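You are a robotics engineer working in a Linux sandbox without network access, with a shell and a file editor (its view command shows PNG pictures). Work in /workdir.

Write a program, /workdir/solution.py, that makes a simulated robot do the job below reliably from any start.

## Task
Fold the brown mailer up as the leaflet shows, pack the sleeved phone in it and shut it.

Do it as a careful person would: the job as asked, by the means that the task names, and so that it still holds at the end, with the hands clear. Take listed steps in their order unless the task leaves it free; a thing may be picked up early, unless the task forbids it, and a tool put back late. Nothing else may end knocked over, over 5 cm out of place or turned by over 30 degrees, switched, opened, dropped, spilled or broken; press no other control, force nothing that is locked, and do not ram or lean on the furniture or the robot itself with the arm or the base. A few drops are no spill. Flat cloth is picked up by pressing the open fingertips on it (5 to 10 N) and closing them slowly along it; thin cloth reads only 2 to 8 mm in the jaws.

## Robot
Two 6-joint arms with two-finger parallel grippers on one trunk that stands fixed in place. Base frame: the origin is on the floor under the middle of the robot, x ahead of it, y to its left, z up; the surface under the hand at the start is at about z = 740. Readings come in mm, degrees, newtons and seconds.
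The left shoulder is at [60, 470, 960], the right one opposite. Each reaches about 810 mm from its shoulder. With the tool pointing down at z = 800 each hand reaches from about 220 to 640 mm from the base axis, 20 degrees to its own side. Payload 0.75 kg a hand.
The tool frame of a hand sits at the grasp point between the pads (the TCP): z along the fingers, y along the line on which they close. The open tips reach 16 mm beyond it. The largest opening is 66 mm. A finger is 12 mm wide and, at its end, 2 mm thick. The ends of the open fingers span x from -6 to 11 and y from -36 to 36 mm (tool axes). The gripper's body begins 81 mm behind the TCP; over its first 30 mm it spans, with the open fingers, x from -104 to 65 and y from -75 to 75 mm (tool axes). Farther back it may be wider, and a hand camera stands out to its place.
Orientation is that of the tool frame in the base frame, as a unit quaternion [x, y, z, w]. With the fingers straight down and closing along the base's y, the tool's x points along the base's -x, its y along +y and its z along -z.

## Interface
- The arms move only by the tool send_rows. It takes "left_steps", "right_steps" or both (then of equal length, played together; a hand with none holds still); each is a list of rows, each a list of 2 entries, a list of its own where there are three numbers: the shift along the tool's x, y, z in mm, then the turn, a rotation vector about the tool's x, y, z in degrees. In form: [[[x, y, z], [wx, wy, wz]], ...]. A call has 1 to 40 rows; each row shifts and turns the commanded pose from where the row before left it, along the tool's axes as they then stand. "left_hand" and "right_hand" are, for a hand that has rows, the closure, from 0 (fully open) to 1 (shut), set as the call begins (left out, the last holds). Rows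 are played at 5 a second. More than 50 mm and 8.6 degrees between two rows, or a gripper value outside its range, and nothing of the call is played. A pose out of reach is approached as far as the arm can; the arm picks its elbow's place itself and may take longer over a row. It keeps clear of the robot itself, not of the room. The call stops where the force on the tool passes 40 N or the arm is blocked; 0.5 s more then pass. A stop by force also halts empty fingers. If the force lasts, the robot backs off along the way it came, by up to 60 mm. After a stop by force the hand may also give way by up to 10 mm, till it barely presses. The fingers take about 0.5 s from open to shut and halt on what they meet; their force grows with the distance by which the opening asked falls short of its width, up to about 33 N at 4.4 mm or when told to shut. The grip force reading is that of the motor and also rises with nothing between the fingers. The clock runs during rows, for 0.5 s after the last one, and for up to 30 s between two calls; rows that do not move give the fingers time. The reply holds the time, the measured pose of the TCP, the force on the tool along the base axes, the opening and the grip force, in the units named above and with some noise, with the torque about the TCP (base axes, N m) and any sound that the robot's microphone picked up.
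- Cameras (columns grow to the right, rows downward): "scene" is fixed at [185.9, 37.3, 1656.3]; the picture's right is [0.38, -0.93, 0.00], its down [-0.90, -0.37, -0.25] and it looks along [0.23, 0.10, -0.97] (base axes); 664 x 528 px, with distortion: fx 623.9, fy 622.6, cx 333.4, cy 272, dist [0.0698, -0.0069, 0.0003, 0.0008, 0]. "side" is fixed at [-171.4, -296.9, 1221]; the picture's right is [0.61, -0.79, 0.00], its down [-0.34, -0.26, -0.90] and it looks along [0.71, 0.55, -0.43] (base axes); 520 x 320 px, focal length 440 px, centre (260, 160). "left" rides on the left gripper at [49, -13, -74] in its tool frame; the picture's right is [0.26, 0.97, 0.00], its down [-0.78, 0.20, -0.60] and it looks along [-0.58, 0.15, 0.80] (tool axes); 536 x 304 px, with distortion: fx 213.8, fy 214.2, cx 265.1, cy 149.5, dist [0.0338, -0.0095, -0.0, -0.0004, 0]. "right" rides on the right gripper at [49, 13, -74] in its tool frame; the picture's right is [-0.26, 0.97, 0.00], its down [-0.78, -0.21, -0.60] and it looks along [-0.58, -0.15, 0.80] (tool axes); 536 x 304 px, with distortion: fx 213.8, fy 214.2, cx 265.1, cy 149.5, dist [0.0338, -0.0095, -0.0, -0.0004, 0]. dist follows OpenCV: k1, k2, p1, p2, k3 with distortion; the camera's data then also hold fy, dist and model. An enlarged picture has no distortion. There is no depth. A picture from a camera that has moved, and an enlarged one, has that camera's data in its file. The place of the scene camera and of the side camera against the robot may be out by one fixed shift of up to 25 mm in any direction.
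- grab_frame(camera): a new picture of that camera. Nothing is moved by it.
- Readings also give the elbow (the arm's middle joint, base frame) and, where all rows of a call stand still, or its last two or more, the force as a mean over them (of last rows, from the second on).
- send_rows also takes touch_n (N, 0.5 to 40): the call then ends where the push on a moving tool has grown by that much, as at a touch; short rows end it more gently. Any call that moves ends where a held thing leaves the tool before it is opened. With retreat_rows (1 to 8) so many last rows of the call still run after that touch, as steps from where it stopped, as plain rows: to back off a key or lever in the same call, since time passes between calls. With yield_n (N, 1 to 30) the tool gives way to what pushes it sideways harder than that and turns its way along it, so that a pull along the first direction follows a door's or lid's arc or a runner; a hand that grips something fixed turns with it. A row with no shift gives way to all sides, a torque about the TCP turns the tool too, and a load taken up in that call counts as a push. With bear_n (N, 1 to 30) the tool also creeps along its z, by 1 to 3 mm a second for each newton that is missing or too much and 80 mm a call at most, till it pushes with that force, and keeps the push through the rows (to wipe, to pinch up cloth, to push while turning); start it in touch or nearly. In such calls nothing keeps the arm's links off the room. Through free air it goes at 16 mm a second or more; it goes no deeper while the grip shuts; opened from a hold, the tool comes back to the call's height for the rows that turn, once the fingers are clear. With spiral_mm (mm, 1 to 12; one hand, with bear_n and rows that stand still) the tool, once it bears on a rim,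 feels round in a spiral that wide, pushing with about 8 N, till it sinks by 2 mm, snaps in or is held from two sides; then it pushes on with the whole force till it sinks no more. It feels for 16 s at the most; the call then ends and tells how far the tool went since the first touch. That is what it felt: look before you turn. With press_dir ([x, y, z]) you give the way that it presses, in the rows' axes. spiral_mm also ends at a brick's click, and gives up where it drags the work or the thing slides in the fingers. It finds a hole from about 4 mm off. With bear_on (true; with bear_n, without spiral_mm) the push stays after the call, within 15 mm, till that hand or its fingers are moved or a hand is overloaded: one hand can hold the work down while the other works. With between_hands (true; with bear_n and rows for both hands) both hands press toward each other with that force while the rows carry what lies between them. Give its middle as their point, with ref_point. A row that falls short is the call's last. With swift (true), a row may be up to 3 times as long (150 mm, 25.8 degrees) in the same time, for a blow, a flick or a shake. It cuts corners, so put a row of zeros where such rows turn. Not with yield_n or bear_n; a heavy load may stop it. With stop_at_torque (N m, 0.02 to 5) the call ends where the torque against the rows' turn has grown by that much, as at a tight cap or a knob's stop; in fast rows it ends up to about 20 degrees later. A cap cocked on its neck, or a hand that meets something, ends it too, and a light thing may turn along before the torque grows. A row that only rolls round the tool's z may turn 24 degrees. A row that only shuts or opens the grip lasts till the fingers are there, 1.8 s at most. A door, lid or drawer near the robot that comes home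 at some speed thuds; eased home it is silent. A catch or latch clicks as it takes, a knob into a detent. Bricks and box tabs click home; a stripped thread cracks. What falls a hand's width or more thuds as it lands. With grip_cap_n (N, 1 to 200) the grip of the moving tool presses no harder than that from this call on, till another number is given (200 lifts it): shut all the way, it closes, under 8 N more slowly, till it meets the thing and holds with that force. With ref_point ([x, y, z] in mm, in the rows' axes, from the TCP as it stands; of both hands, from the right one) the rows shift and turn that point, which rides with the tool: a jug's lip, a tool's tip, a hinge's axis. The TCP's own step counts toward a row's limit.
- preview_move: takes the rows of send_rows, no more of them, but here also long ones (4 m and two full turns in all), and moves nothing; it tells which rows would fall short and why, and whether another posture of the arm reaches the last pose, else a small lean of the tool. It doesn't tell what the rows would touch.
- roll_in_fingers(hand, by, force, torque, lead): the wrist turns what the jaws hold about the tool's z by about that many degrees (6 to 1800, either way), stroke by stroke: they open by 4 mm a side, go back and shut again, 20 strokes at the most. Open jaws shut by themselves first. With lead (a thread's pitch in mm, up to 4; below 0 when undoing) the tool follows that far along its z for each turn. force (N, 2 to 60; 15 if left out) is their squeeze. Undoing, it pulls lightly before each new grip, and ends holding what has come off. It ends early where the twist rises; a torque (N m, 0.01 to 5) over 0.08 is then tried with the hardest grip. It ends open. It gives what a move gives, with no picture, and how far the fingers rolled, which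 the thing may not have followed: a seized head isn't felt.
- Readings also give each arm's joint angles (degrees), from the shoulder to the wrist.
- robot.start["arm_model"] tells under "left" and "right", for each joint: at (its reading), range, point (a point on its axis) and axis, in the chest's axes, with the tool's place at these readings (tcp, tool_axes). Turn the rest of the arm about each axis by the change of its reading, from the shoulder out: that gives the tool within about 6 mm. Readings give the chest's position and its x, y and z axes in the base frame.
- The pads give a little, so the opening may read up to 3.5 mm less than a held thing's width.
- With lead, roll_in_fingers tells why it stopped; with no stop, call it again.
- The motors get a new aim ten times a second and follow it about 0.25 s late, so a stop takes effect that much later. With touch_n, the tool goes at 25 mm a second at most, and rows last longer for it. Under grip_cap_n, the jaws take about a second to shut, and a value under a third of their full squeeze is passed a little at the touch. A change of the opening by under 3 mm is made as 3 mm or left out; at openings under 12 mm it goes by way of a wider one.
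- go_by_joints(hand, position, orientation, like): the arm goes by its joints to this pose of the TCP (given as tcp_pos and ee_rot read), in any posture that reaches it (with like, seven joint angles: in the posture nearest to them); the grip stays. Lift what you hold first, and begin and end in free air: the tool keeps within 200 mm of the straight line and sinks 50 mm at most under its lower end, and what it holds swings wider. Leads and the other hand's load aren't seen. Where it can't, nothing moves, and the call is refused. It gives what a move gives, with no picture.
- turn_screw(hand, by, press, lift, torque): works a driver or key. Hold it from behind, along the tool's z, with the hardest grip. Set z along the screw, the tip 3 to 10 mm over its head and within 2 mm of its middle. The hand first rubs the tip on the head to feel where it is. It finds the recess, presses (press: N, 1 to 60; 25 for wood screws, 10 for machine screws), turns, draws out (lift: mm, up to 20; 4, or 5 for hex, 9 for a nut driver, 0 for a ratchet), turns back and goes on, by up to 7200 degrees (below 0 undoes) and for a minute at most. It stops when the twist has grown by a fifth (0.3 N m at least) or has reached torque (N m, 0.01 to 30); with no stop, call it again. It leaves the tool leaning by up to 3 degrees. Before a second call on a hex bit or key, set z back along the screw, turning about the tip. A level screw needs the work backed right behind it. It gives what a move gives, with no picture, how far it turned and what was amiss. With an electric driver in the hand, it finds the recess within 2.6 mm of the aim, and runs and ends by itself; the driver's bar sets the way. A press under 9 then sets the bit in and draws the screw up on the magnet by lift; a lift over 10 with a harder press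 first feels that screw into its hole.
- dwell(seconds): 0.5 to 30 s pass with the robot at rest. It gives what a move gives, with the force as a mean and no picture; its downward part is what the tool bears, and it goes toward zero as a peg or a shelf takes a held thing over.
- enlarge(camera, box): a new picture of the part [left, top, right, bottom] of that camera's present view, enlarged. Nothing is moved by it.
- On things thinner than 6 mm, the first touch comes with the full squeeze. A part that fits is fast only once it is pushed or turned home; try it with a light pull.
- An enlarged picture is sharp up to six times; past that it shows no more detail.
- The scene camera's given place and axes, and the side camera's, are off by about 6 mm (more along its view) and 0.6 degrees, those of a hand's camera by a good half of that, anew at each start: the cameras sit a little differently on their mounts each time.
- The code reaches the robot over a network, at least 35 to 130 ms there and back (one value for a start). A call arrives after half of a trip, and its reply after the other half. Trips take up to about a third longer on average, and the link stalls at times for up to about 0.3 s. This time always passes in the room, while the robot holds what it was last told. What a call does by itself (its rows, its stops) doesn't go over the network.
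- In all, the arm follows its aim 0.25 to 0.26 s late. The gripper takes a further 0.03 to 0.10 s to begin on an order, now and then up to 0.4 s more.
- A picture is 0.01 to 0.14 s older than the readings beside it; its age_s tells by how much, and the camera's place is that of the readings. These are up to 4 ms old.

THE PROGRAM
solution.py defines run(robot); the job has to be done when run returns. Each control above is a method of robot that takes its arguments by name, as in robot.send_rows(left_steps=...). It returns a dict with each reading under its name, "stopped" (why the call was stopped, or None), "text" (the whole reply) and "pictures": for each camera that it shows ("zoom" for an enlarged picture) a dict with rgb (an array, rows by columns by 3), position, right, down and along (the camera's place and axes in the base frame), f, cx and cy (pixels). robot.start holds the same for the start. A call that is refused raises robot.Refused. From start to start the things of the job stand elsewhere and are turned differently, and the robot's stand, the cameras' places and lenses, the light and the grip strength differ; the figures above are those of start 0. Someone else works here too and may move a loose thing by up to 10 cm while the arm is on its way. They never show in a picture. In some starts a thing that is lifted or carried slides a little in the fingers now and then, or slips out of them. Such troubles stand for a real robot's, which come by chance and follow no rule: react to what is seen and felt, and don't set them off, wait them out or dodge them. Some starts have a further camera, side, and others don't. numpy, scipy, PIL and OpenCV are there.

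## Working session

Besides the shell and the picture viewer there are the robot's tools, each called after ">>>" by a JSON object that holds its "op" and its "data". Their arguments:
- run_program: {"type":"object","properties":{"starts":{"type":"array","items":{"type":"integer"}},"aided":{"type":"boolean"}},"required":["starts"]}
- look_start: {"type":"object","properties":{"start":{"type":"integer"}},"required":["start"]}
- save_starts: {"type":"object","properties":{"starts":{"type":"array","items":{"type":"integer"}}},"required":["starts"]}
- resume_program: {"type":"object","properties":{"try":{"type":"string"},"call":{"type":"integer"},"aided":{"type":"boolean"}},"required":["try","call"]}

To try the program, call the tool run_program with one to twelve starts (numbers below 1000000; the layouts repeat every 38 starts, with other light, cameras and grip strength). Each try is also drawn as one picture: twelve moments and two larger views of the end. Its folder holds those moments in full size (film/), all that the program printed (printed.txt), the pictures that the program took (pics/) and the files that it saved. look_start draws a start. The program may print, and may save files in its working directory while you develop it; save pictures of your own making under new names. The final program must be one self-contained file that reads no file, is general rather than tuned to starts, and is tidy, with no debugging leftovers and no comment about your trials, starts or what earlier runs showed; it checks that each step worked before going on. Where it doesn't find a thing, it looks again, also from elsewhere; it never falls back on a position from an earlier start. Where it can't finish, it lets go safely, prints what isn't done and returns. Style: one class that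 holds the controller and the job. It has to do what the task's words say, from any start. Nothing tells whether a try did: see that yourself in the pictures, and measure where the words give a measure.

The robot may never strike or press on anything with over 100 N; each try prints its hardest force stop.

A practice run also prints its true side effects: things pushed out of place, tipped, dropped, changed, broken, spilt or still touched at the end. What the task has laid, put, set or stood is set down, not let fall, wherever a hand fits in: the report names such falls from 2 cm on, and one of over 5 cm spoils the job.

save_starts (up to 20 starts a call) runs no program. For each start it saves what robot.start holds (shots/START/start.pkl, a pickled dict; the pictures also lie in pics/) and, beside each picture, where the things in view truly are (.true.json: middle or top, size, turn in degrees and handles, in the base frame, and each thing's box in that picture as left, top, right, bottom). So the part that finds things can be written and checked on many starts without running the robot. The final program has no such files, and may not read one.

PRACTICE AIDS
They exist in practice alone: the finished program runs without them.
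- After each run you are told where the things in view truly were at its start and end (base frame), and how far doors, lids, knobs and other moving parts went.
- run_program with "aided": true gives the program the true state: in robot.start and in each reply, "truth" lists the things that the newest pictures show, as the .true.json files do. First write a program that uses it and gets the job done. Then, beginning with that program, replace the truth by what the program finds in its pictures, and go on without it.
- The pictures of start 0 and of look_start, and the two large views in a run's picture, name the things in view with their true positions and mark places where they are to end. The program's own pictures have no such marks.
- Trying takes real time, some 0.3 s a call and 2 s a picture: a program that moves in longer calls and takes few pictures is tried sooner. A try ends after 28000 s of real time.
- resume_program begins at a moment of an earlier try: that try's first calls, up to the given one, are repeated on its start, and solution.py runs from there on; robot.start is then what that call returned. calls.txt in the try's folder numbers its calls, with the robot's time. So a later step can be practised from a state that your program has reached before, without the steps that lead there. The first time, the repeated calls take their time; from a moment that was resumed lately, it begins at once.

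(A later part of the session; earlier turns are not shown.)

```bash
cd /workdir; cat src/a_base.py src/c_motion.py
```

```text
"""Fold the brown mailer, pack the sleeved phone in it and shut it.

Lengths are in mm, angles in degrees and forces in N. The mailer's frame has its
origin under the middle of the base panel, x along its length and y toward the lid.
"""
import math

import cv2
import numpy as np
from scipy.ndimage import gaussian_filter, map_coordinates
from scipy.optimize import least_squares
from scipy.spatial.transform import Rotation

inv = np.linalg.inv
norm = np.linalg.norm


# ---------------------------------------------------------------- geometry

def sin(a):
    return np.sin(np.radians(a))


def cos(a):
    return np.cos(np.radians(a))


def wrap(a):
    return (a + 180) % 360 - 180


def rot(x=0., y=0., z=0.):
    """Rotation matrix of a rotation vector."""
    angle = math.sqrt(x * x + y * y + z * z)
    if angle < 1e-9:
        return np.eye(3)
    k = np.array([[0, -z, y], [z, 0, -x], [-y, x, 0]]) / angle
    return np.eye(3) + sin(angle) * k + (1 - cos(angle)) * k @ k


def rotvec(matrix):
    return np.degrees(Rotation.from_matrix(matrix).as_rotvec())


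def pose(position=(0, 0, 0), turn=np.eye(3)):
    result = np.eye(4)
    result[:3, :3], result[:3, 3] = turn, position
    return result


def apply(frame, points):
    return np.asarray(points, float) @ frame[:3, :3].T + frame[:3, 3]


def on_table(x, y, yaw):
    return pose((x, y, TABLE), rot(z=yaw))


def yaw_of(frame):
    return math.degrees(math.atan2(frame[1, 0], frame[0, 0]))


def steps(first, last, size):
    """Evenly spaced values after `first` up to `last`, at most `size` apart."""
    return np.linspace(first, last, max(1, math.ceil(abs(last - first) / size)) + 1)[1:]


# ---------------------------------------------------------------- the arms

TABLE = 740.
HANDS = ('left', 'right')
SIDE = {'left': 1, 'right': -1}
OTHER = {'left': 'right', 'right': 'left'}
OPEN = 66.
TIP = np.array([3.5, 0, 16])
JOINT_RANGE = np.array([[-175, 175], [-104, 71], [2, 178], [-175, 175], [6, 126], [-175, 175]])
JOINT_STIFFNESS = np.radians([150, 265, 240, 70, 82, 50])   # N m per degree
CAMERA_MOUNT = {'left': pose((48.7, -12.85, -73.7), rot(-31.14, -23.96, 72.43)),
                'right': pose((48.7, 12.85, -73.7), rot(-25.67, -33.37, 100.79))}


class Trouble(Exception):
    """A move was stopped or cannot be made."""


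def links(hand, q):
    """Frames of the six joints and of the tool."""
    s = SIDE[hand]
    frames = [pose((60, 470 * s, 960), rot(z=-s * q[0]))]
    for shift, turn in (((0, 0, 0), rot(y=q[1])), ((59.55, 0, 300), rot(y=q[2] - 90)),
                        ((200, 0, 0), rot(x=-s * q[3])), ((100, 0, 0), rot(y=q[4])),
                        ((100, 0, 0), rot(x=-s * q[5])), ((99.7, 0, 0), rot(y=90))):
        frames.append(frames[-1] @ pose(shift, turn))
    return frames


def tool_pose(hand, q):
    return links(hand, q)[-1]


def joints_for(hand, target):
    """Joint angles for a tool pose, with the wrist bent downward."""
    s = SIDE[hand]
    upper, slant = math.hypot(59.55, 300), math.degrees(math.atan2(59.55, 300))
    wrist = target[:3, 3] - 199.7 * target[:3, 2] - (60, 470 * s, 960)
    out, far = math.hypot(*wrist[:2]), norm(wrist)
    spread = (upper ** 2 + far ** 2 - 300 ** 2) / (2 * upper * far)
    if spread > 1:
        raise Trouble(f'the {hand} hand cannot reach so far')
    up = math.atan2(wrist[2], out) + math.acos(spread)
    q1 = -s * math.degrees(math.atan2(wrist[1], wrist[0]))
    q2 = 90 - math.degrees(up) - slant
    q3 = 90 - q2 - math.degrees(math.atan2(wrist[2] - upper * math.sin(up), out - upper * math.cos(up)))
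    r = (rot(z=-s * q1) @ rot(y=q2 + q3 - 90)).T @ target[:3, :3] @ rot(y=-90)
    return np.array([q1, q2, q3, -s * math.degrees(math.atan2(r[1, 0], -r[2, 0])),
                     math.degrees(math.acos(np.clip(r[0, 0], -1, 1))),
                     -s * math.degrees(math.atan2(r[0, 1], r[0, 2]))])


def leeway(q):
    """Distance of the nearest joint from the end of its range."""
    return min((q - JOINT_RANGE[:, 0]).min(), (JOINT_RANGE[:, 1] - q).min())


def overdrive(hand, q, heading, force, point):
    """How far to command each joint beyond q to beat sag and friction and to push with a force."""
    frames, s = links(hand, q), SIDE[hand]
    elbow, wrist = (math.hypot(*(frames[i][:2, 3] - frames[0][:2, 3])) / 1000 for i in (2, 4))
    sag = np.array([0, .21 + .25 * elbow + 2.3 * wrist, .21 + .37 * (wrist - elbow), 0, .02, 0])
    friction = np.array([.15, .61 + 1.84 * elbow + .2 * wrist, .41, .14, .17, .17])
    contact = apply(frames[-1], point)
    torque = [sign * np.cross(frame[:3, axis], contact - frame[:3, 3]) @ force / 1000
              for frame, axis, sign in zip(frames, (2, 1, 1, 0, 1, 0), (-s, 1, 1, -s, 1, -s))]
    return heading * friction - sag + torque / JOINT_STIFFNESS


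def aim(azimuth, dip, roll=0.):
    """Tool axes with the fingers along an azimuth, dipped below level; at roll 0 the jaws are level."""
    return rot(z=azimuth) @ rot(y=dip - 90) @ np.diag([-1., 1, -1]) @ rot(z=roll)


def place(position, axes, point=TIP):
    """Tool pose that brings a point of the tool to a position."""
    return pose(np.asarray(position, float) - axes @ point, axes)


def fingertip(finger, opening, back=0.):
    """Point on the pad of a finger (+1 or -1 along the tool's y), `back` mm from its end."""
    return np.array([3.5, finger * opening / 2, 16 - back])


def line(start, end, mm, degrees):
    """Tool poses that take the fingertips straight from one pose to another."""
    turn = rotvec(end[:3, :3] @ start[:3, :3].T)
    first, last = apply(start, TIP), apply(end, TIP)
    count = max(1, math.ceil(norm(last - first) / mm), math.ceil(norm(turn) / degrees))
    return [place(first + (last - first) * t, rot(*turn * t) @ start[:3, :3]) for t in steps(0, count, 1) / count]


# ---------------------------------------------------------------- the mailer

CARD = 2.8
MID = CARD / 2


def mirrored(half):
    return half + [(-x, y) for x, y in half[::-1] if x]


def die_cut():
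    """For each panel: its parent, a point on its crease, the crease's axis and its flat outline."""
    ear = [(90, 56.4), (135.5, 56.6), (139.2, 60.6), (139.2, 81), (114.3, 95.2), (90, 96.8)]
    inner = [(145.1, 51.2), (187.3, 48.3), (187.3, 38.5), (190.1, 36.7), (190.1, 19.5), (187.3, 17.7)]
    wing = [(82, 101.3), (87.7, 102.4), (93.7, 106), (99.6, 112.3), (105.6, 121), (111.5, 132.3),
            (117.5, 145.8), (117.5, 184.5), (82, 196.8)]
    across = lambda half: half + [(x, -y) for x, y in half[::-1]]
    panels = {
        'base': (None, None, None, mirrored([(93.2, -54), (93.2, 54)])),
        'front': ('base', (0, -54), (-1, 0),
                  mirrored([(0, -88.3), (5.4, -89.7), (9.4, -93.6), (10.8, -99), (90, -99), (90, -54)])),
        'back': ('base', (0, 54), (1, 0), mirrored([(90, 54), (90, 99)])),
        'lid': ('back', (0, 99), (1, 0), mirrored([(82, 99), (82, 203.5)])),
        'tuck': ('lid', (0, 203.5), (1, 0),
                 mirrored([(77.2, 203.5), (77.2, 220.5), (75.5, 229), (70.8, 236), (63.6, 240.8), (55.2, 242.5)]))}
    for hand in HANDS:
        s = -SIDE[hand]
        for name, parent, crease, outline in (
                ('outer', 'base', 93.2, across([(93.2, 54), (98.5, 55.3), (138.2, 55.3)])),
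                ('top', f'{hand} outer', 138.2, across([(138.2, 51.2), (145.1, 51.2)])),
                ('inner', f'{hand} top', 145.1, across(inner)),
                ('front ear', 'front', 90, [(x, -y) for x, y in ear]),
                ('back ear', 'back', 90, ear),
                ('wing', 'lid', 82, wing)):
            panels[f'{hand} {name}'] = (parent, (s * crease, 0), (0, -s), [(s * x, y) for x, y in outline])
    return panels


PANELS = die_cut()


def panel_frames(box, angles):
    """Frames that carry each panel from the flat blank to its place."""
    frames = {'base': box}
    for name, (parent, crease, axis, _) in PANELS.items():
        if parent:
            turn = rot(axis[0] * angles.get(name, 0), axis[1] * angles.get(name, 0))
            pivot = np.array([*crease, MID])
            frames[name] = frames[parent] @ pose(pivot - turn @ pivot, turn)
    return frames


class MailerJob:
    """The controller of both arms and the job that they do."""

    def __init__(self, robot):
        self.robot = robot
        self.reply = robot.start
        self.zero = {h: np.zeros(6) for h in HANDS}       # true joint angles minus their readings
        self.mount = dict(CAMERA_MOUNT)
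        self.command, self.goal, self.heading, self.force = {}, {}, {}, {}
        self.contact = {h: TIP for h in HANDS}            # the point of each tool that pushes
        self.opening = {h: OPEN for h in HANDS}
        self.gate = {h: None for h in HANDS}              # where a hand at work came in
        for hand in HANDS:
            self.adopt(hand)
        self.box = None
        self.angle = dict.fromkeys(PANELS, 0.)

    # ------------------------------------------------------------ moving the arms

    def read_pose(self, hand):
        return pose(self.reply[hand + '_tcp_pos'], Rotation.from_quat(self.reply[hand + '_ee_rot']).as_matrix())

    def joints(self, hand):
        return joints_for(hand, self.read_pose(hand)) + self.zero[hand]

    def where(self, hand):
        """The true pose of a tool."""
        return tool_pose(hand, self.joints(hand))

    def wanted(self, hand):
        return tool_pose(hand, self.goal[hand])

    def adopt(self, hand):
        """Take the measured pose as the commanded one."""
        self.command[hand], self.goal[hand] = self.read_pose(hand), self.joints(hand)
        self.heading[hand], self.force[hand] = np.zeros(6), np.zeros(3)

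    def solve(self, hand, target):
        q = joints_for(hand, target)
        if leeway(q) < 0:
            raise Trouble(f'a joint of the {hand} arm would pass its range')
        return q

    def play(self, hand, path, forces=None, grip=None, **options):
        """Go through joint angles, one a row, pushing with the given forces (base axes)."""
        rows, last = [], self.command[hand]
        if forces is None:
            forces = [self.force[hand]] * len(path)
        for q, force in zip(path, forces):
            if abs(q - self.goal[hand]).max() > 60:
                raise Trouble(f'the {hand} wrist would flip')
            self.heading[hand] = np.clip(self.heading[hand] + (q - self.goal[hand]) / .04, -1, 1)
            self.goal[hand], self.force[hand] = q, force
            extra = overdrive(hand, q, self.heading[hand], force, self.contact[hand])
            command = tool_pose(hand, q - self.zero[hand] + extra)
            change = inv(last) @ command
            shift, turn = change[:3, 3], rotvec(change[:3, :3])
            parts = max(1, math.ceil(norm(shift) / 49), math.ceil(norm(turn) / 8.5))
            rows += [[(rot(*turn * i / parts).T @ shift / parts).tolist(), (turn / parts).tolist()]
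                     for i in range(parts)]
            last = command
        if grip is not None:
            options[hand + '_hand'] = 1 - grip / OPEN
            self.opening[hand] = grip
        for first in range(0, len(rows), 40):
            self.reply = self.robot.send_rows(**{hand + '_steps': rows[first:first + 40]}, **options)
            cause = self.reply['stopped'] or next((f'{k}: {v}' for k, v in self.reply.items() if 'out of reach' in k), None)
            if cause:
                for either in HANDS:
                    self.adopt(either)
                raise Trouble(cause)
        self.command[hand] = last

    def follow(self, hand, poses, forces=None, **options):
        """Go through tool poses and let the arm settle at the last."""
        path = [self.solve(hand, target) for target in poses]
        self.play(hand, path + path[-1:], forces and list(forces) + list(forces)[-1:], **options)

    def glide(self, hand, target, mm=25, degrees=7, **options):
        self.follow(hand, line(self.wanted(hand), target, mm, degrees), **options)

    def shift(self, hand, vector, mm=25, **options):
        self.glide(hand, pose(vector) @ self.wanted(hand), mm, **options)

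    def stay(self, hand, rows=4, force=None, **options):
        """Keep the pose while the force changes or the fingers move."""
        before = self.force[hand]
        after = before if force is None else np.array(force, float)
        self.play(hand, [self.goal[hand]] * rows, [before + (after - before) * min(1, (i + 1) / 3) for i in range(rows)], **options)

    def swing(self, hand, target, **options):
        """Go to a pose by the joints, through free air."""
        start, end = self.goal[hand], self.solve(hand, target)
        count = max(1, math.ceil((abs(end - start) / (6, 6, 6, 10, 8, 12)).max()))
        path = [start + (end - start) * t for t in steps(0, count, 1) / count] + [end]
        self.play(hand, path, [np.zeros(3)] * len(path), **options)

    def jump(self, hand, target):
        """Go to a pose by the robot's own joint move, which also sets the command anew."""
        q = self.solve(hand, target)
        command = tool_pose(hand, q - self.zero[hand])
        self.reply = self.robot.go_by_joints(
            hand=hand, position=command[:3, 3].tolist(),
            orientation=Rotation.from_matrix(command[:3, :3]).as_quat().tolist(),
            like=np.insert(q - self.zero[hand], 2, 0).tolist())
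        self.adopt(hand)
        self.command[hand], self.goal[hand] = command, q

    def wait(self, seconds):
        self.reply = self.robot.dwell(seconds=seconds)

    def rest_pose(self, hand):
        return pose((270, 350 * SIDE[hand], 960), aim(-40 * SIDE[hand], 80))

    def enter(self, hand, target, opening, out=120, up=80):
        """Come to a pose near the work from above and from the hand's own side."""
        self.gate[hand] = gate = pose((0, out * SIDE[hand], up)) @ target
        self.swing(hand, gate, grip=opening)
        self.glide(hand, target)

    def leave(self, hand, up=0):
        """Lift off the work, go out the way the hand came in, and rest."""
        if up:
            self.stay(hand, 3, force=(0, 0, 0))
            self.shift(hand, (0, 0, up), 12)
        if self.gate[hand] is not None:
            self.glide(hand, self.gate[hand])
            self.gate[hand] = None
        self.contact[hand] = TIP
        self.swing(hand, self.rest_pose(hand))

    def press(self, hand, target, force):
        """Set the fingertips down where a pose has them touch, and bear on that surface."""
        self.glide(hand, pose((0, 0, 6)) @ target, 10)
        self.glide(hand, pose((0, 0, -2)) @ target, 2)
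        self.goal[hand] = self.joints(hand)
        self.stay(hand, force=(0, 0, -force))
```

```bash
cd /workdir; cat src/e_ops.py src/z_tail.py dev/dj.py solution.py
```

```text
    # ------------------------------------------------------------ handling the mailer

    def at(self, position, axes, point=TIP):
        """Tool pose from a position and axes in the mailer's frame."""
        return self.box @ place(position, axes, point)

    def along(self, vector):
        return self.box[:3, :3] @ np.asarray(vector, float)

    def hold(self, hand, x, y, azimuth, dip, opening=OPEN, force=14, up=50):
        """Hold the card down with both fingertips."""
        target = self.at((x, y, CARD), aim(azimuth, dip), (9.5, 0, 16))
        self.enter(hand, pose((0, 0, up)) @ target, opening)
        self.press(hand, target, force)

    def drag(self, hand, grip, route, force=8):
        """Press on a thing with the tool at `grip` in its frame, and slide it through the poses of a route."""
        self.enter(hand, pose((0, 0, 60)) @ route[0] @ grip, OPEN, out=60, up=60)
        self.press(hand, route[0] @ grip, force)
        height = pose((0, 0, self.wanted(hand)[2, 3] - (route[0] @ grip)[2, 3]))
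        path = []
        for start, end in zip(route, route[1:]):
            path += line(height @ start @ grip, height @ end @ grip, 10, 4)
        self.follow(hand, path)
        self.gate[hand] = pose((0, 60 * SIDE[hand], 120)) @ self.wanted(hand)
        self.leave(hand, up=60)

    def flap_tool(self, crease, inward, roll):
        """For a flap on a crease: a function from (inward distance, height, dip, finger point) to a tool
        pose with the jaws across the crease, and the sign of the outer finger."""
        axis = np.array([cos(inward), sin(inward), 0])
        outer = -np.sign(aim(inward, 90, roll)[:, 1] @ axis)
        return (lambda a, z, dip, point: self.at(np.array([*crease, z]) + a * axis, aim(inward, dip, roll), point)), outer

    def pry(self, hand, crease, inward, roll, reach, squeeze, angle):
        """Pinch a flat flap between its edge and a fingertip on the card, and tip it up off the table."""
        tool, outer = self.flap_tool(crease, inward, roll)
        opening = min(OPEN - 1, reach + 16)
        inset = opening - reach - 4
        self.contact[hand] = inner = fingertip(-outer, opening)
        start = tool(inset, CARD, 90 + math.degrees(-CARD / opening), inner)
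        self.enter(hand, pose((0, 0, 30)) @ start, opening, out=60)
        self.press(hand, start, 13)
        self.dbg('pressed', hand)
        self.stay(hand, 7, grip=opening - 14, grip_cap_n=squeeze)
        self.dbg('pinched', hand)
        width = self.reply[hand + '_opening']
        pivot = apply(self.where(hand), fingertip(-outer, width))
        tilt = lambda a: place(pivot, tool(0, 0, 90 + a, TIP)[:3, :3], fingertip(-outer, width))
        most = angle * reach / width
        self.follow(hand, [tilt(a) for a in steps(-2, most, 1.5)])
        self.dbg('lifted', hand)
        self.wait(8)
        self.dbg('held', hand)
        self.follow(hand, [tilt(a) for a in steps(most, most / 2, 2)])
        self.stay(hand, 4, grip=OPEN, grip_cap_n=200)
        self.leave(hand, up=30)


def run(robot):
    MailerJob(robot).run()
"""dev wrapper round the assembled job"""
import glob,pickle,numpy as np
src=''.join(open(f).read() for f in sorted(glob.glob('/workdir/src/[a-y]_*.py'))); open('/workdir/dev/job.py','w').write(src)
from job import *
np.set_printoptions(precision=1,suppress=True,linewidth=220)
NM={'front wall':'front','back wall':'back','lid':'lid','tuck flap':'tuck'}
for h in HANDS: NM.update({f'{h} {a}':f'{h} {b}' for a,b in {'outer wall':'outer','wall top':'top','inner wall':'inner','front ear':'front ear','back ear':'back ear','lid wing':'wing'}.items()})
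SH=lambda n:''.join(w[0].upper() if w in HANDS else w[0]+'e' if w in('front','back') and 'ear' in n else '' if w=='ear' else w for w in n.split())
def fit_truth(T):
    A=[];B=[]
    if 'brown mailer' not in T: return None
    A.append((0,0)); B.append(T['brown mailer']['centre'][:2]); y0=T['brown mailer']['yaw']
    for k,p in (('front wall',(0,-54)),('back wall',(0,54)),('left outer wall',(-93.2,0)),('right outer wall',(93.2,0))):
        if 'brown mailer '+k in T: A.append(p); B.append(T['brown mailer '+k]['pivot'][:2])
    A=np.c_[np.array(A,float),np.zeros(len(A))]; B=np.array(B)
    x=least_squares(lambda x:np.r_[(apply(on_table(*x),A)[:,:2]-B).ravel(),x[2]-y0],[*B[0],y0]).x
    return on_table(*x)
class Dev(MailerJob):
    quiet=False
    def truth(s,*cams):
        T={}
        for c in cams:
            for t in s.robot.grab_frame(camera=c).get('truth',[]): T[t['name']]=t
        return T,{NM[k[13:]]:t['now'] for k,t in T.items() if k[13:] in NM}
    def dbg(s,tag,hand=None,cams=None):
        if s.quiet: return
        T,a=s.truth(*(cams or ([hand] if hand else ['scene']))); m=T.get('brown mailer',{}); o=''
        if hand:
            Mi=inv(s.box); w=s.reply[hand+'_opening']; c=s.contact[hand]; c=np.array([c[0],np.sign(c[1])*w/2,c[2]])
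            o=f"pt {apply(Mi@s.where(hand),c)} err {apply(Mi@s.where(hand),TIP)-apply(Mi@s.wanted(hand),TIP)} w {w} g {s.reply[hand+'_gripper_force']} F {s.reply[hand+'_ft_force']@s.box[:3,:3]} oF {s.reply[OTHER[hand]+'_ft_force']@s.box[:3,:3]}"
        last=getattr(s,'_a',{}); print(tag,o,{SH(k):v for k,v in a.items() if abs(v-last.get(k,0))>1.2},*([m['centre'],m['yaw'],m['tilt']] if m else [])); s._a={**last,**{k:v for k,v in a.items() if abs(v-last.get(k,0))>1.2}}
    def tlook(s):
        T,a=s.truth('scene'); s.T=T; b=fit_truth(T); s.box=s.box if b is None else b; s.angle.update(a)
        print('LOOK',s.box[:2,3],round(yaw_of(s.box),1),{SH(k):v for k,v in s.angle.items() if abs(v)>1})
    def dump(s,name='state'):
        pickle.dump({a:v for a,v in s.__dict__.items() if a not in('robot','reply')},open(name+'.pkl','wb')); s.robot.dwell(seconds=.5); print('DUMP',name)
    def load(s,run,name='state'):
        s.__dict__.update(pickle.load(open(glob.glob(f'/workdir/runs/{run}*/{name}.pkl')[0],'rb')))
import sys; sys.path.insert(0,'/workdir/dev')
from dj import *
def run(robot):
    j=Dev(robot); d,k=pickle.load(open('/workdir/runs/015_start25/state.pkl','rb')); j.zero=d['dq']; j.mount=d['X']
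    for h in HANDS: j.jump(h,j.rest_pose(h))
    j.tlook()
    j.drag('left',place((0,20,CARD),aim(90,90)),[j.box,on_table(350,30,0)])
    j.tlook(); j.dump('y0')
    j.pry('right',(-25,-54),90,90,45,12,25); j.tlook()
    j.pry('left',(0,203.5),-90,-90,39,12,25); j.tlook(); j.dump('pried')
```

```bash
cd /workdir; cat dev/chk.py dev/t1.py dev/core.py dev/pnp.py dev/exp15_survey.py; cat runs/032_start25/printed.txt; cat runs/032_start25/calls.txt | tail -30; ls runs/032_start25/film
```

```text
from core import *
from scipy.spatial import cKDTree
def _loft(secs,step):
    P=[]
    for (s0,*a),(s1,*b) in zip(secs,secs[1:]):
        for t in np.linspace(0,1,max(2,int((s1-s0)/step)+1)):
            x0,x1,y0,y1=np.array(a)*(1-t)+np.array(b)*t; z=16-(s0+(s1-s0)*t)
            xs=np.linspace(x0,x1,max(2,int((x1-x0)/step)+1)); ys=np.linspace(y0,y1,max(2,int((y1-y0)/step)+1))
            P+=[(x,y,z) for i,x in enumerate(xs) for j,y in enumerate(ys) if t in(0,1) or i in(0,len(xs)-1) or j in(0,len(ys)-1)]
    return np.array(P)
FING=_loft([(0,-2.5,9.5,0,2),(52,-20,17,3.2,25),(80,-30,22,5,31),(97,-30,25,5,31)],4)
def _body(g):
    return np.vstack([_loft(s,9) for s in ([(97,-35,25,-75,75),(125,-35,25,-75,75)],[(125,-30,30,-30,30),(216,-30,30,-30,30)],[(105,-104,-60,-23,23),(160,-104,-60,-23,23)],
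      [(130,-60,-30,-15,15),(170,-60,-30,-15,15)],[(90,42,65,-13*g-12,-13*g+12),(115,25,65,-13*g-12,-13*g+12)])])
BODY={h:_body(G[h]) for h in SIDES}
def fingers(w): return np.vstack([FING+[0,w/2,0],(FING+[0,w/2,0])*[1,-1,1]])
def poly_dist(P,o):
    a=np.array(o,float); b=np.roll(a,-1,0); e=b-a; keep=(e*e).sum(1)>1e-9; a=a[keep]; e=e[keep]; b=b[keep]
    d=P[:,None,:2]-a; t=np.clip((d*e).sum(2)/(e*e).sum(1),0,1); r=np.linalg.norm(d-t[...,None]*e,axis=2).min(1)
    y=P[:,None,1]; ins=(((a[:,1]>y)!=(b[:,1]>y))&(d[...,0]<e[:,0]*d[...,1]/np.where(e[:,1]==0,1e-9,e[:,1]))).sum(1)%2==1
    return np.hypot(np.where(ins,0,r),np.maximum(0,abs(P[:,2]-1.4)-1.4))
def panels_dist(P,F,skip=(),far=40):
    best=(far,None)
    for n,(_,_,_,o) in PANELS.items():
        if n in skip: continue
        L=app(inv(F[n]),P); o=np.array(o); m=(abs(L[:,2])<best[0]+3)&(L[:,:2]>o.min(0)-best[0]).all(1)&(L[:,:2]<o.max(0)+best[0]).all(1)
        if m.any():
            d=poly_dist(L[m],o).min()
            if d<best[0]: best=(d,n)
    return best
def armpts(h,q):
    F=fk(h,q,True); return np.vstack([np.linspace(F[2][:3,3],F[4][:3,3],16)])
def report(h,M,w,box,ang,skip=(),q0=None):
    """clearances of fingers (not the last 6 mm), body; joints"""
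    F=frames(box,ang); f=fingers(w); f=app(M,f[f[:,2]<10]); b=app(M,BODY[h])
    try: S=[q for q in iks(h,M) if within(q)]
    except Short: S=[]
    q=min(S,key=lambda q:abs(q[3]) if q0 is None else abs(q-q0).sum()) if S else None
    if q is not None: b=np.vstack([b,armpts(h,q)-[0,0,25]])
    A=np.vstack([f,b]); slab=np.hypot(np.maximum(0,A[:,0]-170),np.maximum(0,np.maximum(A[:,2]-833,785-A[:,2]))).min()
    return dict(f=panels_dist(f,F,tuple(skip)+('base',)),b=panels_dist(b,F),tab=b[:,2].min()-740,slab=slab,q=q)
def between(Ml,wl,Mr,wr):
    a=app(Ml,np.vstack([fingers(wl),BODY['left']])); b=app(Mr,np.vstack([fingers(wr),BODY['right']]))
    return cKDTree(a).query(b)[0].min()
def show(r): return f"fing {r['f'][0]:.0f} {r['f'][1]} body {r['b'][0]:.0f} {r['b'][1]} tab {r['tab']:.0f} slab {r['slab']:.0f} q {None if r['q'] is None else np.round(r['q']).astype(int).tolist()}"
from chk import *
for xc in (315,380):
    B=T([xc,0,740]); P=lambda *p:app(B,p); print('xc',xc)
    for el,roll in((45,0),(55,180),(40,0)):
        H=at(P(0,5,2.8),tool(-90,el,roll),[9.5 if roll==0 else -2.5,0,16]); print('hold',el,roll,show(report('left',H,66,B,{})))
        for t,e in ((0,62),(45,60),(90,52),(145,45)):
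            for r in (90,-90):
                R=tool(90,e,r); g=-np.sign(R[2,1]); M=at(P(-20,-54-42*cosd(t)-1.4*sind(t),1.4+42*sind(t)-1.4*cosd(t)),R,fing(g,20))
                if el==45 or r==90: print('  ',t,r,show(report('right',M,20,B,{'front':t},['front'])) if el==45 else '',round(between(H,66,M,20)))
from pnp import *
from arm import G,L1,A1,LIM,jac,KP,tool,TIP,at,slack,unit,aim,sind,cosd
from scipy.optimize import least_squares
XC={'left':T([48.7,-12.85,-73.7],rv([-31.14,-23.96,72.43])),'right':T([48.7,12.85,-73.7],rv([-25.67,-33.37,100.79]))}
class Short(Exception): pass
def iks(h,M):
    g=G[h]; w=M[:3,3]-199.7*M[:3,2]-[60,470*g,960]; r=math.hypot(w[0],w[1]); d=math.hypot(r,w[2])
    c=(L1*L1+d*d-300**2)/(2*L1*d)
    if c>1: raise Short(f'{h} out of reach {d:.0f}')
    q1=-g*math.degrees(math.atan2(w[1],w[0])); up=math.atan2(w[2],r)+math.acos(c)
    q2=90-math.degrees(up)-A1; q3=90-q2-math.degrees(math.atan2(w[2]-L1*math.sin(up),r-L1*math.cos(up)))
    R=(Rz(-g*q1)@Ry(q2+q3-90)).T@M[:3,:3]@Ry(-90)
    b=math.degrees(math.acos(np.clip(R[0,0],-1,1))); a=math.degrees(math.atan2(R[1,0],-R[2,0])); c=math.degrees(math.atan2(R[0,1],R[0,2]))
    wrap=lambda x:(x+180)%360-180
    return [np.array([q1,q2,q3,wrap(-g*a+k),b*(1 if k==0 else -1),wrap(-g*c+k)]) for k in (0,180)]
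def near(h,M,q0): return min(iks(h,M),key=lambda q:abs(q-q0).sum())
def within(q,m=0): return (q>LIM[:,0]+m).all() and (q<LIM[:,1]-m).all()
def closure(w): return 1-w/66
def look_pose(h,target,az,el,roll,dist):
    R=tool(az,el,roll); X=XC[h]
    return T(np.array(target)-dist*R@X[:3,2]-R@X[:3,3],R)
NAMES={'front wall':'front','back wall':'back','lid':'lid','tuck flap':'tuck'}
for a,b in (('left ','L'),('right ','R')):
    NAMES.update({a+k:v+b for k,v in {'outer wall':'outer','wall top':'top','inner wall':'inner','front ear':'fear','back ear':'bear','lid wing':'wing'}.items()})
def lerp(A,B,mm=20,deg=6,n=1):
    w=vr(B[:3,:3]@A[:3,:3].T); a=app(A,TIP); d=app(B,TIP)-a
    n=max(n,math.ceil(np.linalg.norm(d)/mm),math.ceil(np.linalg.norm(w)/deg))
    return [at(a+d*k/n,rv(w*k/n)@A[:3,:3]) for k in range(1,n+1)]
class Core:
    def __init__(s,robot):
        s.robot=robot; s.r=robot.start; s.cmd={h:meas(s.r,h) for h in SIDES}; s.truth={}; s.note(s.r)
        s.dq={h:np.zeros(6) for h in SIDES}; s.X=dict(XC); s.views=[]
        s.q={h:s.qm(h) for h in SIDES}; s.dir={h:np.zeros(6) for h in SIDES}; s.force={h:np.zeros(3) for h in SIDES}
        s.bias={h:np.zeros(6) for h in SIDES}; s.fpt={h:TIP for h in SIDES}; s.cams=dict(s.r['pictures']); s.log=[]
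    def note(s,r):
        for t in r.get('truth',[]): s.truth[t['name']]=t
    def qm(s,h): return near(h,meas(s.r,h),q6(s.r,h))+s.dq[h]
    def want(s,h): return fk(h,s.q[h])
    def true(s,h): return fk(h,s.qm(h))
    def tip(s,h,pt=TIP): return app(s.true(h),pt)
    def solve(s,h,poses):
        q=s.q[h]; out=[]
        for M in poses:
            n=near(h,M,q)
            if not within(n) or abs(n-q).max()>60: raise Short(f'{h} limit {q} {n}')
            out.append(n); q=n
        return out
    def run(s,qs,grip={},force={},**kw):
        n=max(len(p) for p in qs.values()); C={}
        for h,p in qs.items():
            p=list(p)+[p[-1]]*(n-len(p)); F0=s.force[h]; F1=np.array(force.get(h,F0),float); C[h]=[s.cmd[h]]
            for i,q in enumerate(p):
                s.dir[h]=np.clip(s.dir[h]+(q-s.q[h])/.04,-1,1); s.q[h]=q; F=F0+(F1-F0)*min(1,(i+1)/min(n,3))
                C[h].append(fk(h,q-s.dq[h]-slack(h,q,s.dir[h])-s.bias[h]+jac(h,q,app(fk(h,q),s.fpt[h]))[:3].T@F/1000/KP))
            s.force[h]=F1
        rows={h:[] for h in qs}
        for i in range(n):
            D={h:inv(C[h][i])@C[h][i+1] for h in qs}
            k=max(max(1,math.ceil(np.linalg.norm(d[:3,3])/49),math.ceil(np.linalg.norm(vr(d[:3,:3]))/8.5)) for d in D.values())
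            for h,d in D.items():
                w=vr(d[:3,:3])/k
                rows[h]+=[[(rv(w*j).T@d[:3,3]/k).tolist(),w.tolist()] for j in range(k)]
        for i in range(0,len(rows[h]),40):
            s.r=r=s.robot.send_rows(**{h+'_steps':rows[h][i:i+40] for h in qs},**{h+'_hand':closure(w) for h,w in grip.items()},**kw)
            odd={k:v for k,v in r.items() if not k.startswith(('left_','right_','chest','left joints allow','right joints allow')) and k not in('time_s','text','pictures','stopped','truth','stops so far')}
            if odd: print('!!',odd)
            if r['stopped'] or any('reach' in k for k in odd):
                print('STOPPED',r['stopped'],[r[h+'_ft_force'] for h in SIDES])
                for h in SIDES: s.sync(h)
                raise Short('stopped')
        for h in qs: s.cmd[h]=C[h][-1]
        return r
    def sync(s,h): s.cmd[h]=meas(s.r,h); s.q[h]=s.qm(h); s.force[h]=np.zeros(3)
    def follow(s,paths,grip={},force={},hold=0,**kw):
        return s.run({h:s.solve(h,list(p)+[p[-1]]*hold) for h,p in paths.items()},grip,force,**kw)
    def mv(s,mm=20,deg=6,hold=1,grip={},force={},kw={},**tg):
        return s.follow({h:lerp(s.want(h),M,mm,deg) for h,M in tg.items()},grip,force,hold,**kw)
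    def swing(s,grip={},hold=1,**tg):
        qs={}
        for h,M in tg.items():
            q=M if M.ndim==1 else min((q for q in iks(h,M) if within(q)),key=lambda q:abs(q-s.q[h]).sum())
            n=max(1,math.ceil(abs(q-s.q[h]).max()/6)); qs[h]=[s.q[h]+(q-s.q[h])*k/n for k in range(1,n+1)]+[q]*hold
        return s.run(qs,grip)
    def rest(s,h,n=3,grip=None,force=None,**kw):
        return s.run({h:[s.q[h]]*n},{} if grip is None else {h:grip},{} if force is None else {h:force},**kw)
    def fix(s,pic,h):
        if h not in SIDES: return pic
        q=near(h,cam_T(pic)@inv(XC[h]),q6(s.r,h)); return dict(with_T(pic,fk(h,q+s.dq[h])@s.X[h]),q=q)
    def shot(s,h):
        r=s.robot.grab_frame(camera=h); s.note(r); return s.fix(r['pictures'][h],h)
    def zoom(s,h,box):
        r=s.robot.enlarge(camera=h,box=[int(b) for b in box]); s.note(r); return r['pictures']['zoom']
    def zoom_at(s,P,mm,cam='scene'):
        pic=s.cams[cam]; H,W=pic['rgb'].shape[:2]; u,v=project(pic,P)[0]; h=mm/2*pic['f']/((np.array(P)-pic['position'])@pic['along']); w=h*W/H
        return s.zoom(cam,[max(0,u-w),max(0,v-h),min(W,u+w),min(H,v+h)])
    def ang(s,*cams):
        s.truth={}
        for c in cams: s.shot(c)
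        return {NAMES[k[13:]]:t['now'] for k,t in s.truth.items() if k[13:] in NAMES and abs(t['now'])>.25}
    def box(s):
        m=s.truth['brown mailer']; return T([*m['centre'][:2],740],Rz(m['yaw']))
    def view(s,h,M):
        pic=s.shot(h); C,n,res=pnp(pic,M)
        if n>50: s.views.append((h,pic['q'],inv(M)@C))
        return n,round(res,2)
    def adjust(s,M,prior=(30,30,5)):
        def f(x):
            r=[]; Mb=M@T([x[24],x[25],0],Rz(x[26]))
            for h,q,C in s.views:
                y=x[:12] if h=='left' else x[12:24]
                Cm=fk(h,q+y[:6])@XC[h]@T(y[6:9],rv(y[9:])); Ct=Mb@C
                r+=list(app(Ct,[0,0,110])-app(Cm,[0,0,110]))+list(vr(Ct[:3,:3]@Cm[:3,:3].T)*2)
            return np.r_[r,.4*x/np.array(([.5,.7,.7,2,2,2]+[2.5]*3+[.3]*3)*2+list(prior))]
        o=least_squares(f,np.zeros(27)); x=o.x; print('cal',o.fun[:-27].std().round(2),np.round(x,2).tolist())
        for h,y in (('left',x[:12]),('right',x[12:24])):
            s.q[h]=s.q[h]+y[:6]-s.dq[h]; s.dq[h]=y[:6]; s.X[h]=XC[h]@T(y[6:9],rv(y[9:]))
        return M@T([x[24],x[25],0],Rz(x[26]))
    def dump(s,name='state',**k):
        pickle.dump((dict((a,v) for a,v in s.__dict__.items() if a not in('robot','log','r')),k),open(name+'.pkl','wb')); print('dump',name,'at',s.r['time_s'])
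    def load(s,run,name='state'):
        import glob
        d,k=pickle.load(open(glob.glob(f'/workdir/runs/{run}*/{name}.pkl')[0],'rb')); s.__dict__.update(d); return k
def fing(g,w=66,x=3.5): return np.array([x,g*w/2,16.])
def jump(s,h,M):
    q=M if M.ndim==1 else min((q for q in iks(h,M) if within(q)),key=lambda q:abs(q-s.q[h]).sum()); C=fk(h,q-s.dq[h])
    s.r=s.robot.go_by_joints(hand=h,position=C[:3,3].tolist(),orientation=Rot.from_matrix(C[:3,:3]).as_quat().tolist(),like=np.insert(q-s.dq[h],2,0).tolist())
    s.cmd[h]=C; s.q[h]=q; s.dir[h][:]=0; s.force[h]=np.zeros(3)
Core.jump=jump
from model import *
from scipy.ndimage import map_coordinates, gaussian_filter
def flat_edges(step=3.):
    res=4; im=np.zeros((400*res,440*res),np.uint8)
    px=lambda P:(np.array(P)+[220,130])*res
    for n,(_,_,_,o) in PANELS.items(): cv2.fillPoly(im,[np.round(px(o)*16).astype(np.int32)],1,8,4)
    P=[];N=[]
    for n,(_,_,_,o) in PANELS.items():
        o=np.array(o,float); ar=np.sum(o[:,0]*np.roll(o[:,1],-1)-o[:,1]*np.roll(o[:,0],-1))
        for a,b in zip(o,np.roll(o,-1,0)):
            L=np.linalg.norm(b-a)
            if L<4: continue
            t=(b-a)/L; nn=np.array([t[1],-t[0]])*np.sign(ar); k=max(1,int(L/step))
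            for i in range(k):
                p=a+(b-a)*(i+.5)/k
                if all(im[int(px(p+nn*d)[1]),int(px(p+nn*d)[0])]==0 for d in (1,3,6)): P.append([*p,2.8]); N.append([*nn,0])
    return np.array(P),np.array(N)
EP,EN=flat_edges()
def cam_T(pic): 
    R=np.c_[pic['right'],pic['down'],pic['along']]; U,_,V=np.linalg.svd(R); return T(pic['position'],U@V)
def with_T(pic,C): return dict(pic,position=C[:3,3],right=C[:3,0],down=C[:3,1],along=C[:3,2])
def pnp(pic,M,C=None,spans=(25,15,8,4,3,3)):
    rgb=gaussian_filter(pic['rgb'].astype(np.float32),(.6,.6,0)); S=rgb.sum(2)
    br=(rgb[...,0]-rgb[...,1])/(S+30); card=(rgb[...,0]-rgb[...,2]*.3-rgb[...,1]*.7)
    H,W=S.shape; C=cam_T(pic) if C is None else C; P=app(M,EP); Pn=app(M,EP+EN*.5)
    Tn=app(M,EP+np.cross(EN,[0,0,1])*.5)
    for span in spans:
        q=with_T(pic,C); uv=project(q,P); t=project(q,Tn)-uv; n=np.c_[t[:,1],-t[:,0]]; n/=np.linalg.norm(n,axis=1)[:,None]; n*=np.sign(((project(q,Pn)-uv)*n).sum(1))[:,None]
        d=(P-C[:3,3])@C[:3,:3]
        ok=(d[:,2]>20)&(np.hypot(d[:,0],d[:,1])<1.5*d[:,2])&(uv[:,0]>3)&(uv[:,0]<W-3)&(uv[:,1]>3)&(uv[:,1]<H-3)
        s=np.arange(-span-4,span+4.01,.5); xy=uv[ok,None]+n[ok,None]*s[None,:,None]-.5
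        g=lambda im:map_coordinates(im,[xy[...,1],xy[...,0]],order=1,mode='nearest')
        c=g(card); b=g(br); br_in=b[:,:-16]; br_out=b[:,16:]; grad=(c[:,6:-10]-c[:,10:-6])*((br_in>.035)&(br_out<-.03))
        k=grad.argmax(1); good=grad.max(1)>8; i=np.arange(len(k)); kk=np.clip(k,1,grad.shape[1]-2)
        a0,a1,a2=grad[i,kk-1],grad[i,kk],grad[i,kk+1]; off=s[8:-8][k]+.5*np.clip(.5*(a0-a2)/np.minimum(a0-2*a1+a2,-1e-6),-.5,.5)
        idx=np.nonzero(ok)[0][good]; tgt=uv[idx]+n[idx]*off[good,None]
        if len(idx)<20: return None,0,9
        for it in range(4):
            f=lambda x:((project(with_T(pic,C@T(x[:3],rv(x[3:]))),P[idx])-tgt)*n[idx]).sum(1)
            r=f(np.zeros(6)); J=np.stack([(f(np.eye(6)[j]*.01)-r)/.01 for j in range(6)],1)
            w=1/(1+(r/(span/5))**2); x=-np.linalg.solve(J.T@(J*w[:,None])+np.diag([.003]*3+[.03]*3),J.T@(w*r)); C=C@T(x[:3],rv(x[3:]))
    return C,len(idx),np.median(abs(r))
import sys; sys.path.insert(0,'/workdir/dev')
from core import *
def run(robot):
    b=Core(robot); M=b.box(); P=lambda x,y,z:app(M,[x,y,z])
    park={h:T([300,G[h]*330,960],tool(-G[h]*40,75)) for h in SIDES}
    for h in SIDES: b.jump(h,park[h])
    for h in SIDES:
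        g=G[h]
        for x,y,az,el,roll,d in [(60,60,40,90,0,200),(70,20,50,85,-90,200),(60,0,0,70,0,200),(70,40,60,65,-50,200),(90,20,100,65,-30,200),(70,20,90,65,40,200),(50,20,50,70,110,200)]:
            b.swing(**{h:look_pose(h,P(-g*x,y,0),-g*az,el,g*roll,d)},hold=3); print(b.view(h,M),b.tip(h)-app(b.want(h),TIP),np.round(b.qm(h)-b.q[h],2).tolist(),b.dir[h])
        b.swing(**{h:park[h]})
    M=b.adjust(M,(.3,.3,.3))
    print(M[:3,3],vr(M[:3,:3]))
    b.dump(M=M,park=park)
LOOK [374.  25.] -91.2 {}
LOOK [368.7  55.9] -90.4 {}
DUMP y0
pressed pt [-24.7 -42.1   2.8] err [-0.3  0.3 -0.1] w 61.2 g 0.6 F [ 8.2 -3.8 16.6] oF [ 1.   2.5 -0.7] {} [369.0, 57.0, 741.0] -91.0 0
pinched pt [-24.4 -43.5   2.8] err [-0.   1.8 -0.1] w 55.4 g 9.6 F [ 3.6 -0.7 15.8] oF [ 1.7  1.5 -0.4] {} [369.0, 57.0, 741.0] -91.0 0
Traceback (most recent call last):
  File "solution.py", line 9, in run
    j.pry('right',(-25,-54),90,90,45,12,25); j.tlook()
    ~~~~~^^^^^^^^^^^^^^^^^^^^^^^^^^^^^^^^^^
  File "/workdir/dev/job.py", line 400, in pry
    self.follow(hand, [tilt(a) for a in steps(-2, most, 1.5)])
    ~~~~~~~~~~~^^^^^^^^^^^^^^^^^^^^^^^^^^^^^^^^^^^^^^^^^^^^^^^
  File "/workdir/dev/job.py", line 287, in follow
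    path = [self.solve(hand, target) for target in poses]
            ~~~~~~~~~~^^^^^^^^^^^^^^
  File "/workdir/dev/job.py", line 252, in solve
    raise Trouble(f'a joint of the {hand} arm would pass its range')
job.Trouble: a joint of the right arm would pass its range
26 51.9 s send_rows
27 51.9 s grab_frame
28 55.2 s send_rows
29 55.2 s grab_frame
30 57.7 s send_rows
31 57.7 s grab_frame
32 62.2 s send_rows
33 63.0 s go_by_joints
34 64.0 s go_by_joints
35 64.0 s grab_frame
36 67.0 s send_rows
37 68.6 s send_rows
38 70.6 s send_rows
39 72.2 s send_rows
40 73.6 s send_rows
41 79.0 s send_rows
42 80.1 s send_rows
43 81.9 s send_rows
44 83.5 s send_rows
45 89.5 s send_rows
46 89.5 s grab_frame
47 90.6 s dwell
48 97.4 s send_rows
49 99.2 s send_rows
50 100.6 s send_rows
51 102.3 s send_rows
52 103.7 s send_rows
53 103.8 s grab_frame
54 111.1 s send_rows
55 111.2 s grab_frame
00_58s.png
01_63s.png
02_64s.png
03_71s.png
04_79s.png
05_89s.png
06_89s.png
07_90s.png
08_97s.png
09_104s.png
10_111s.png
11_111s.png
```

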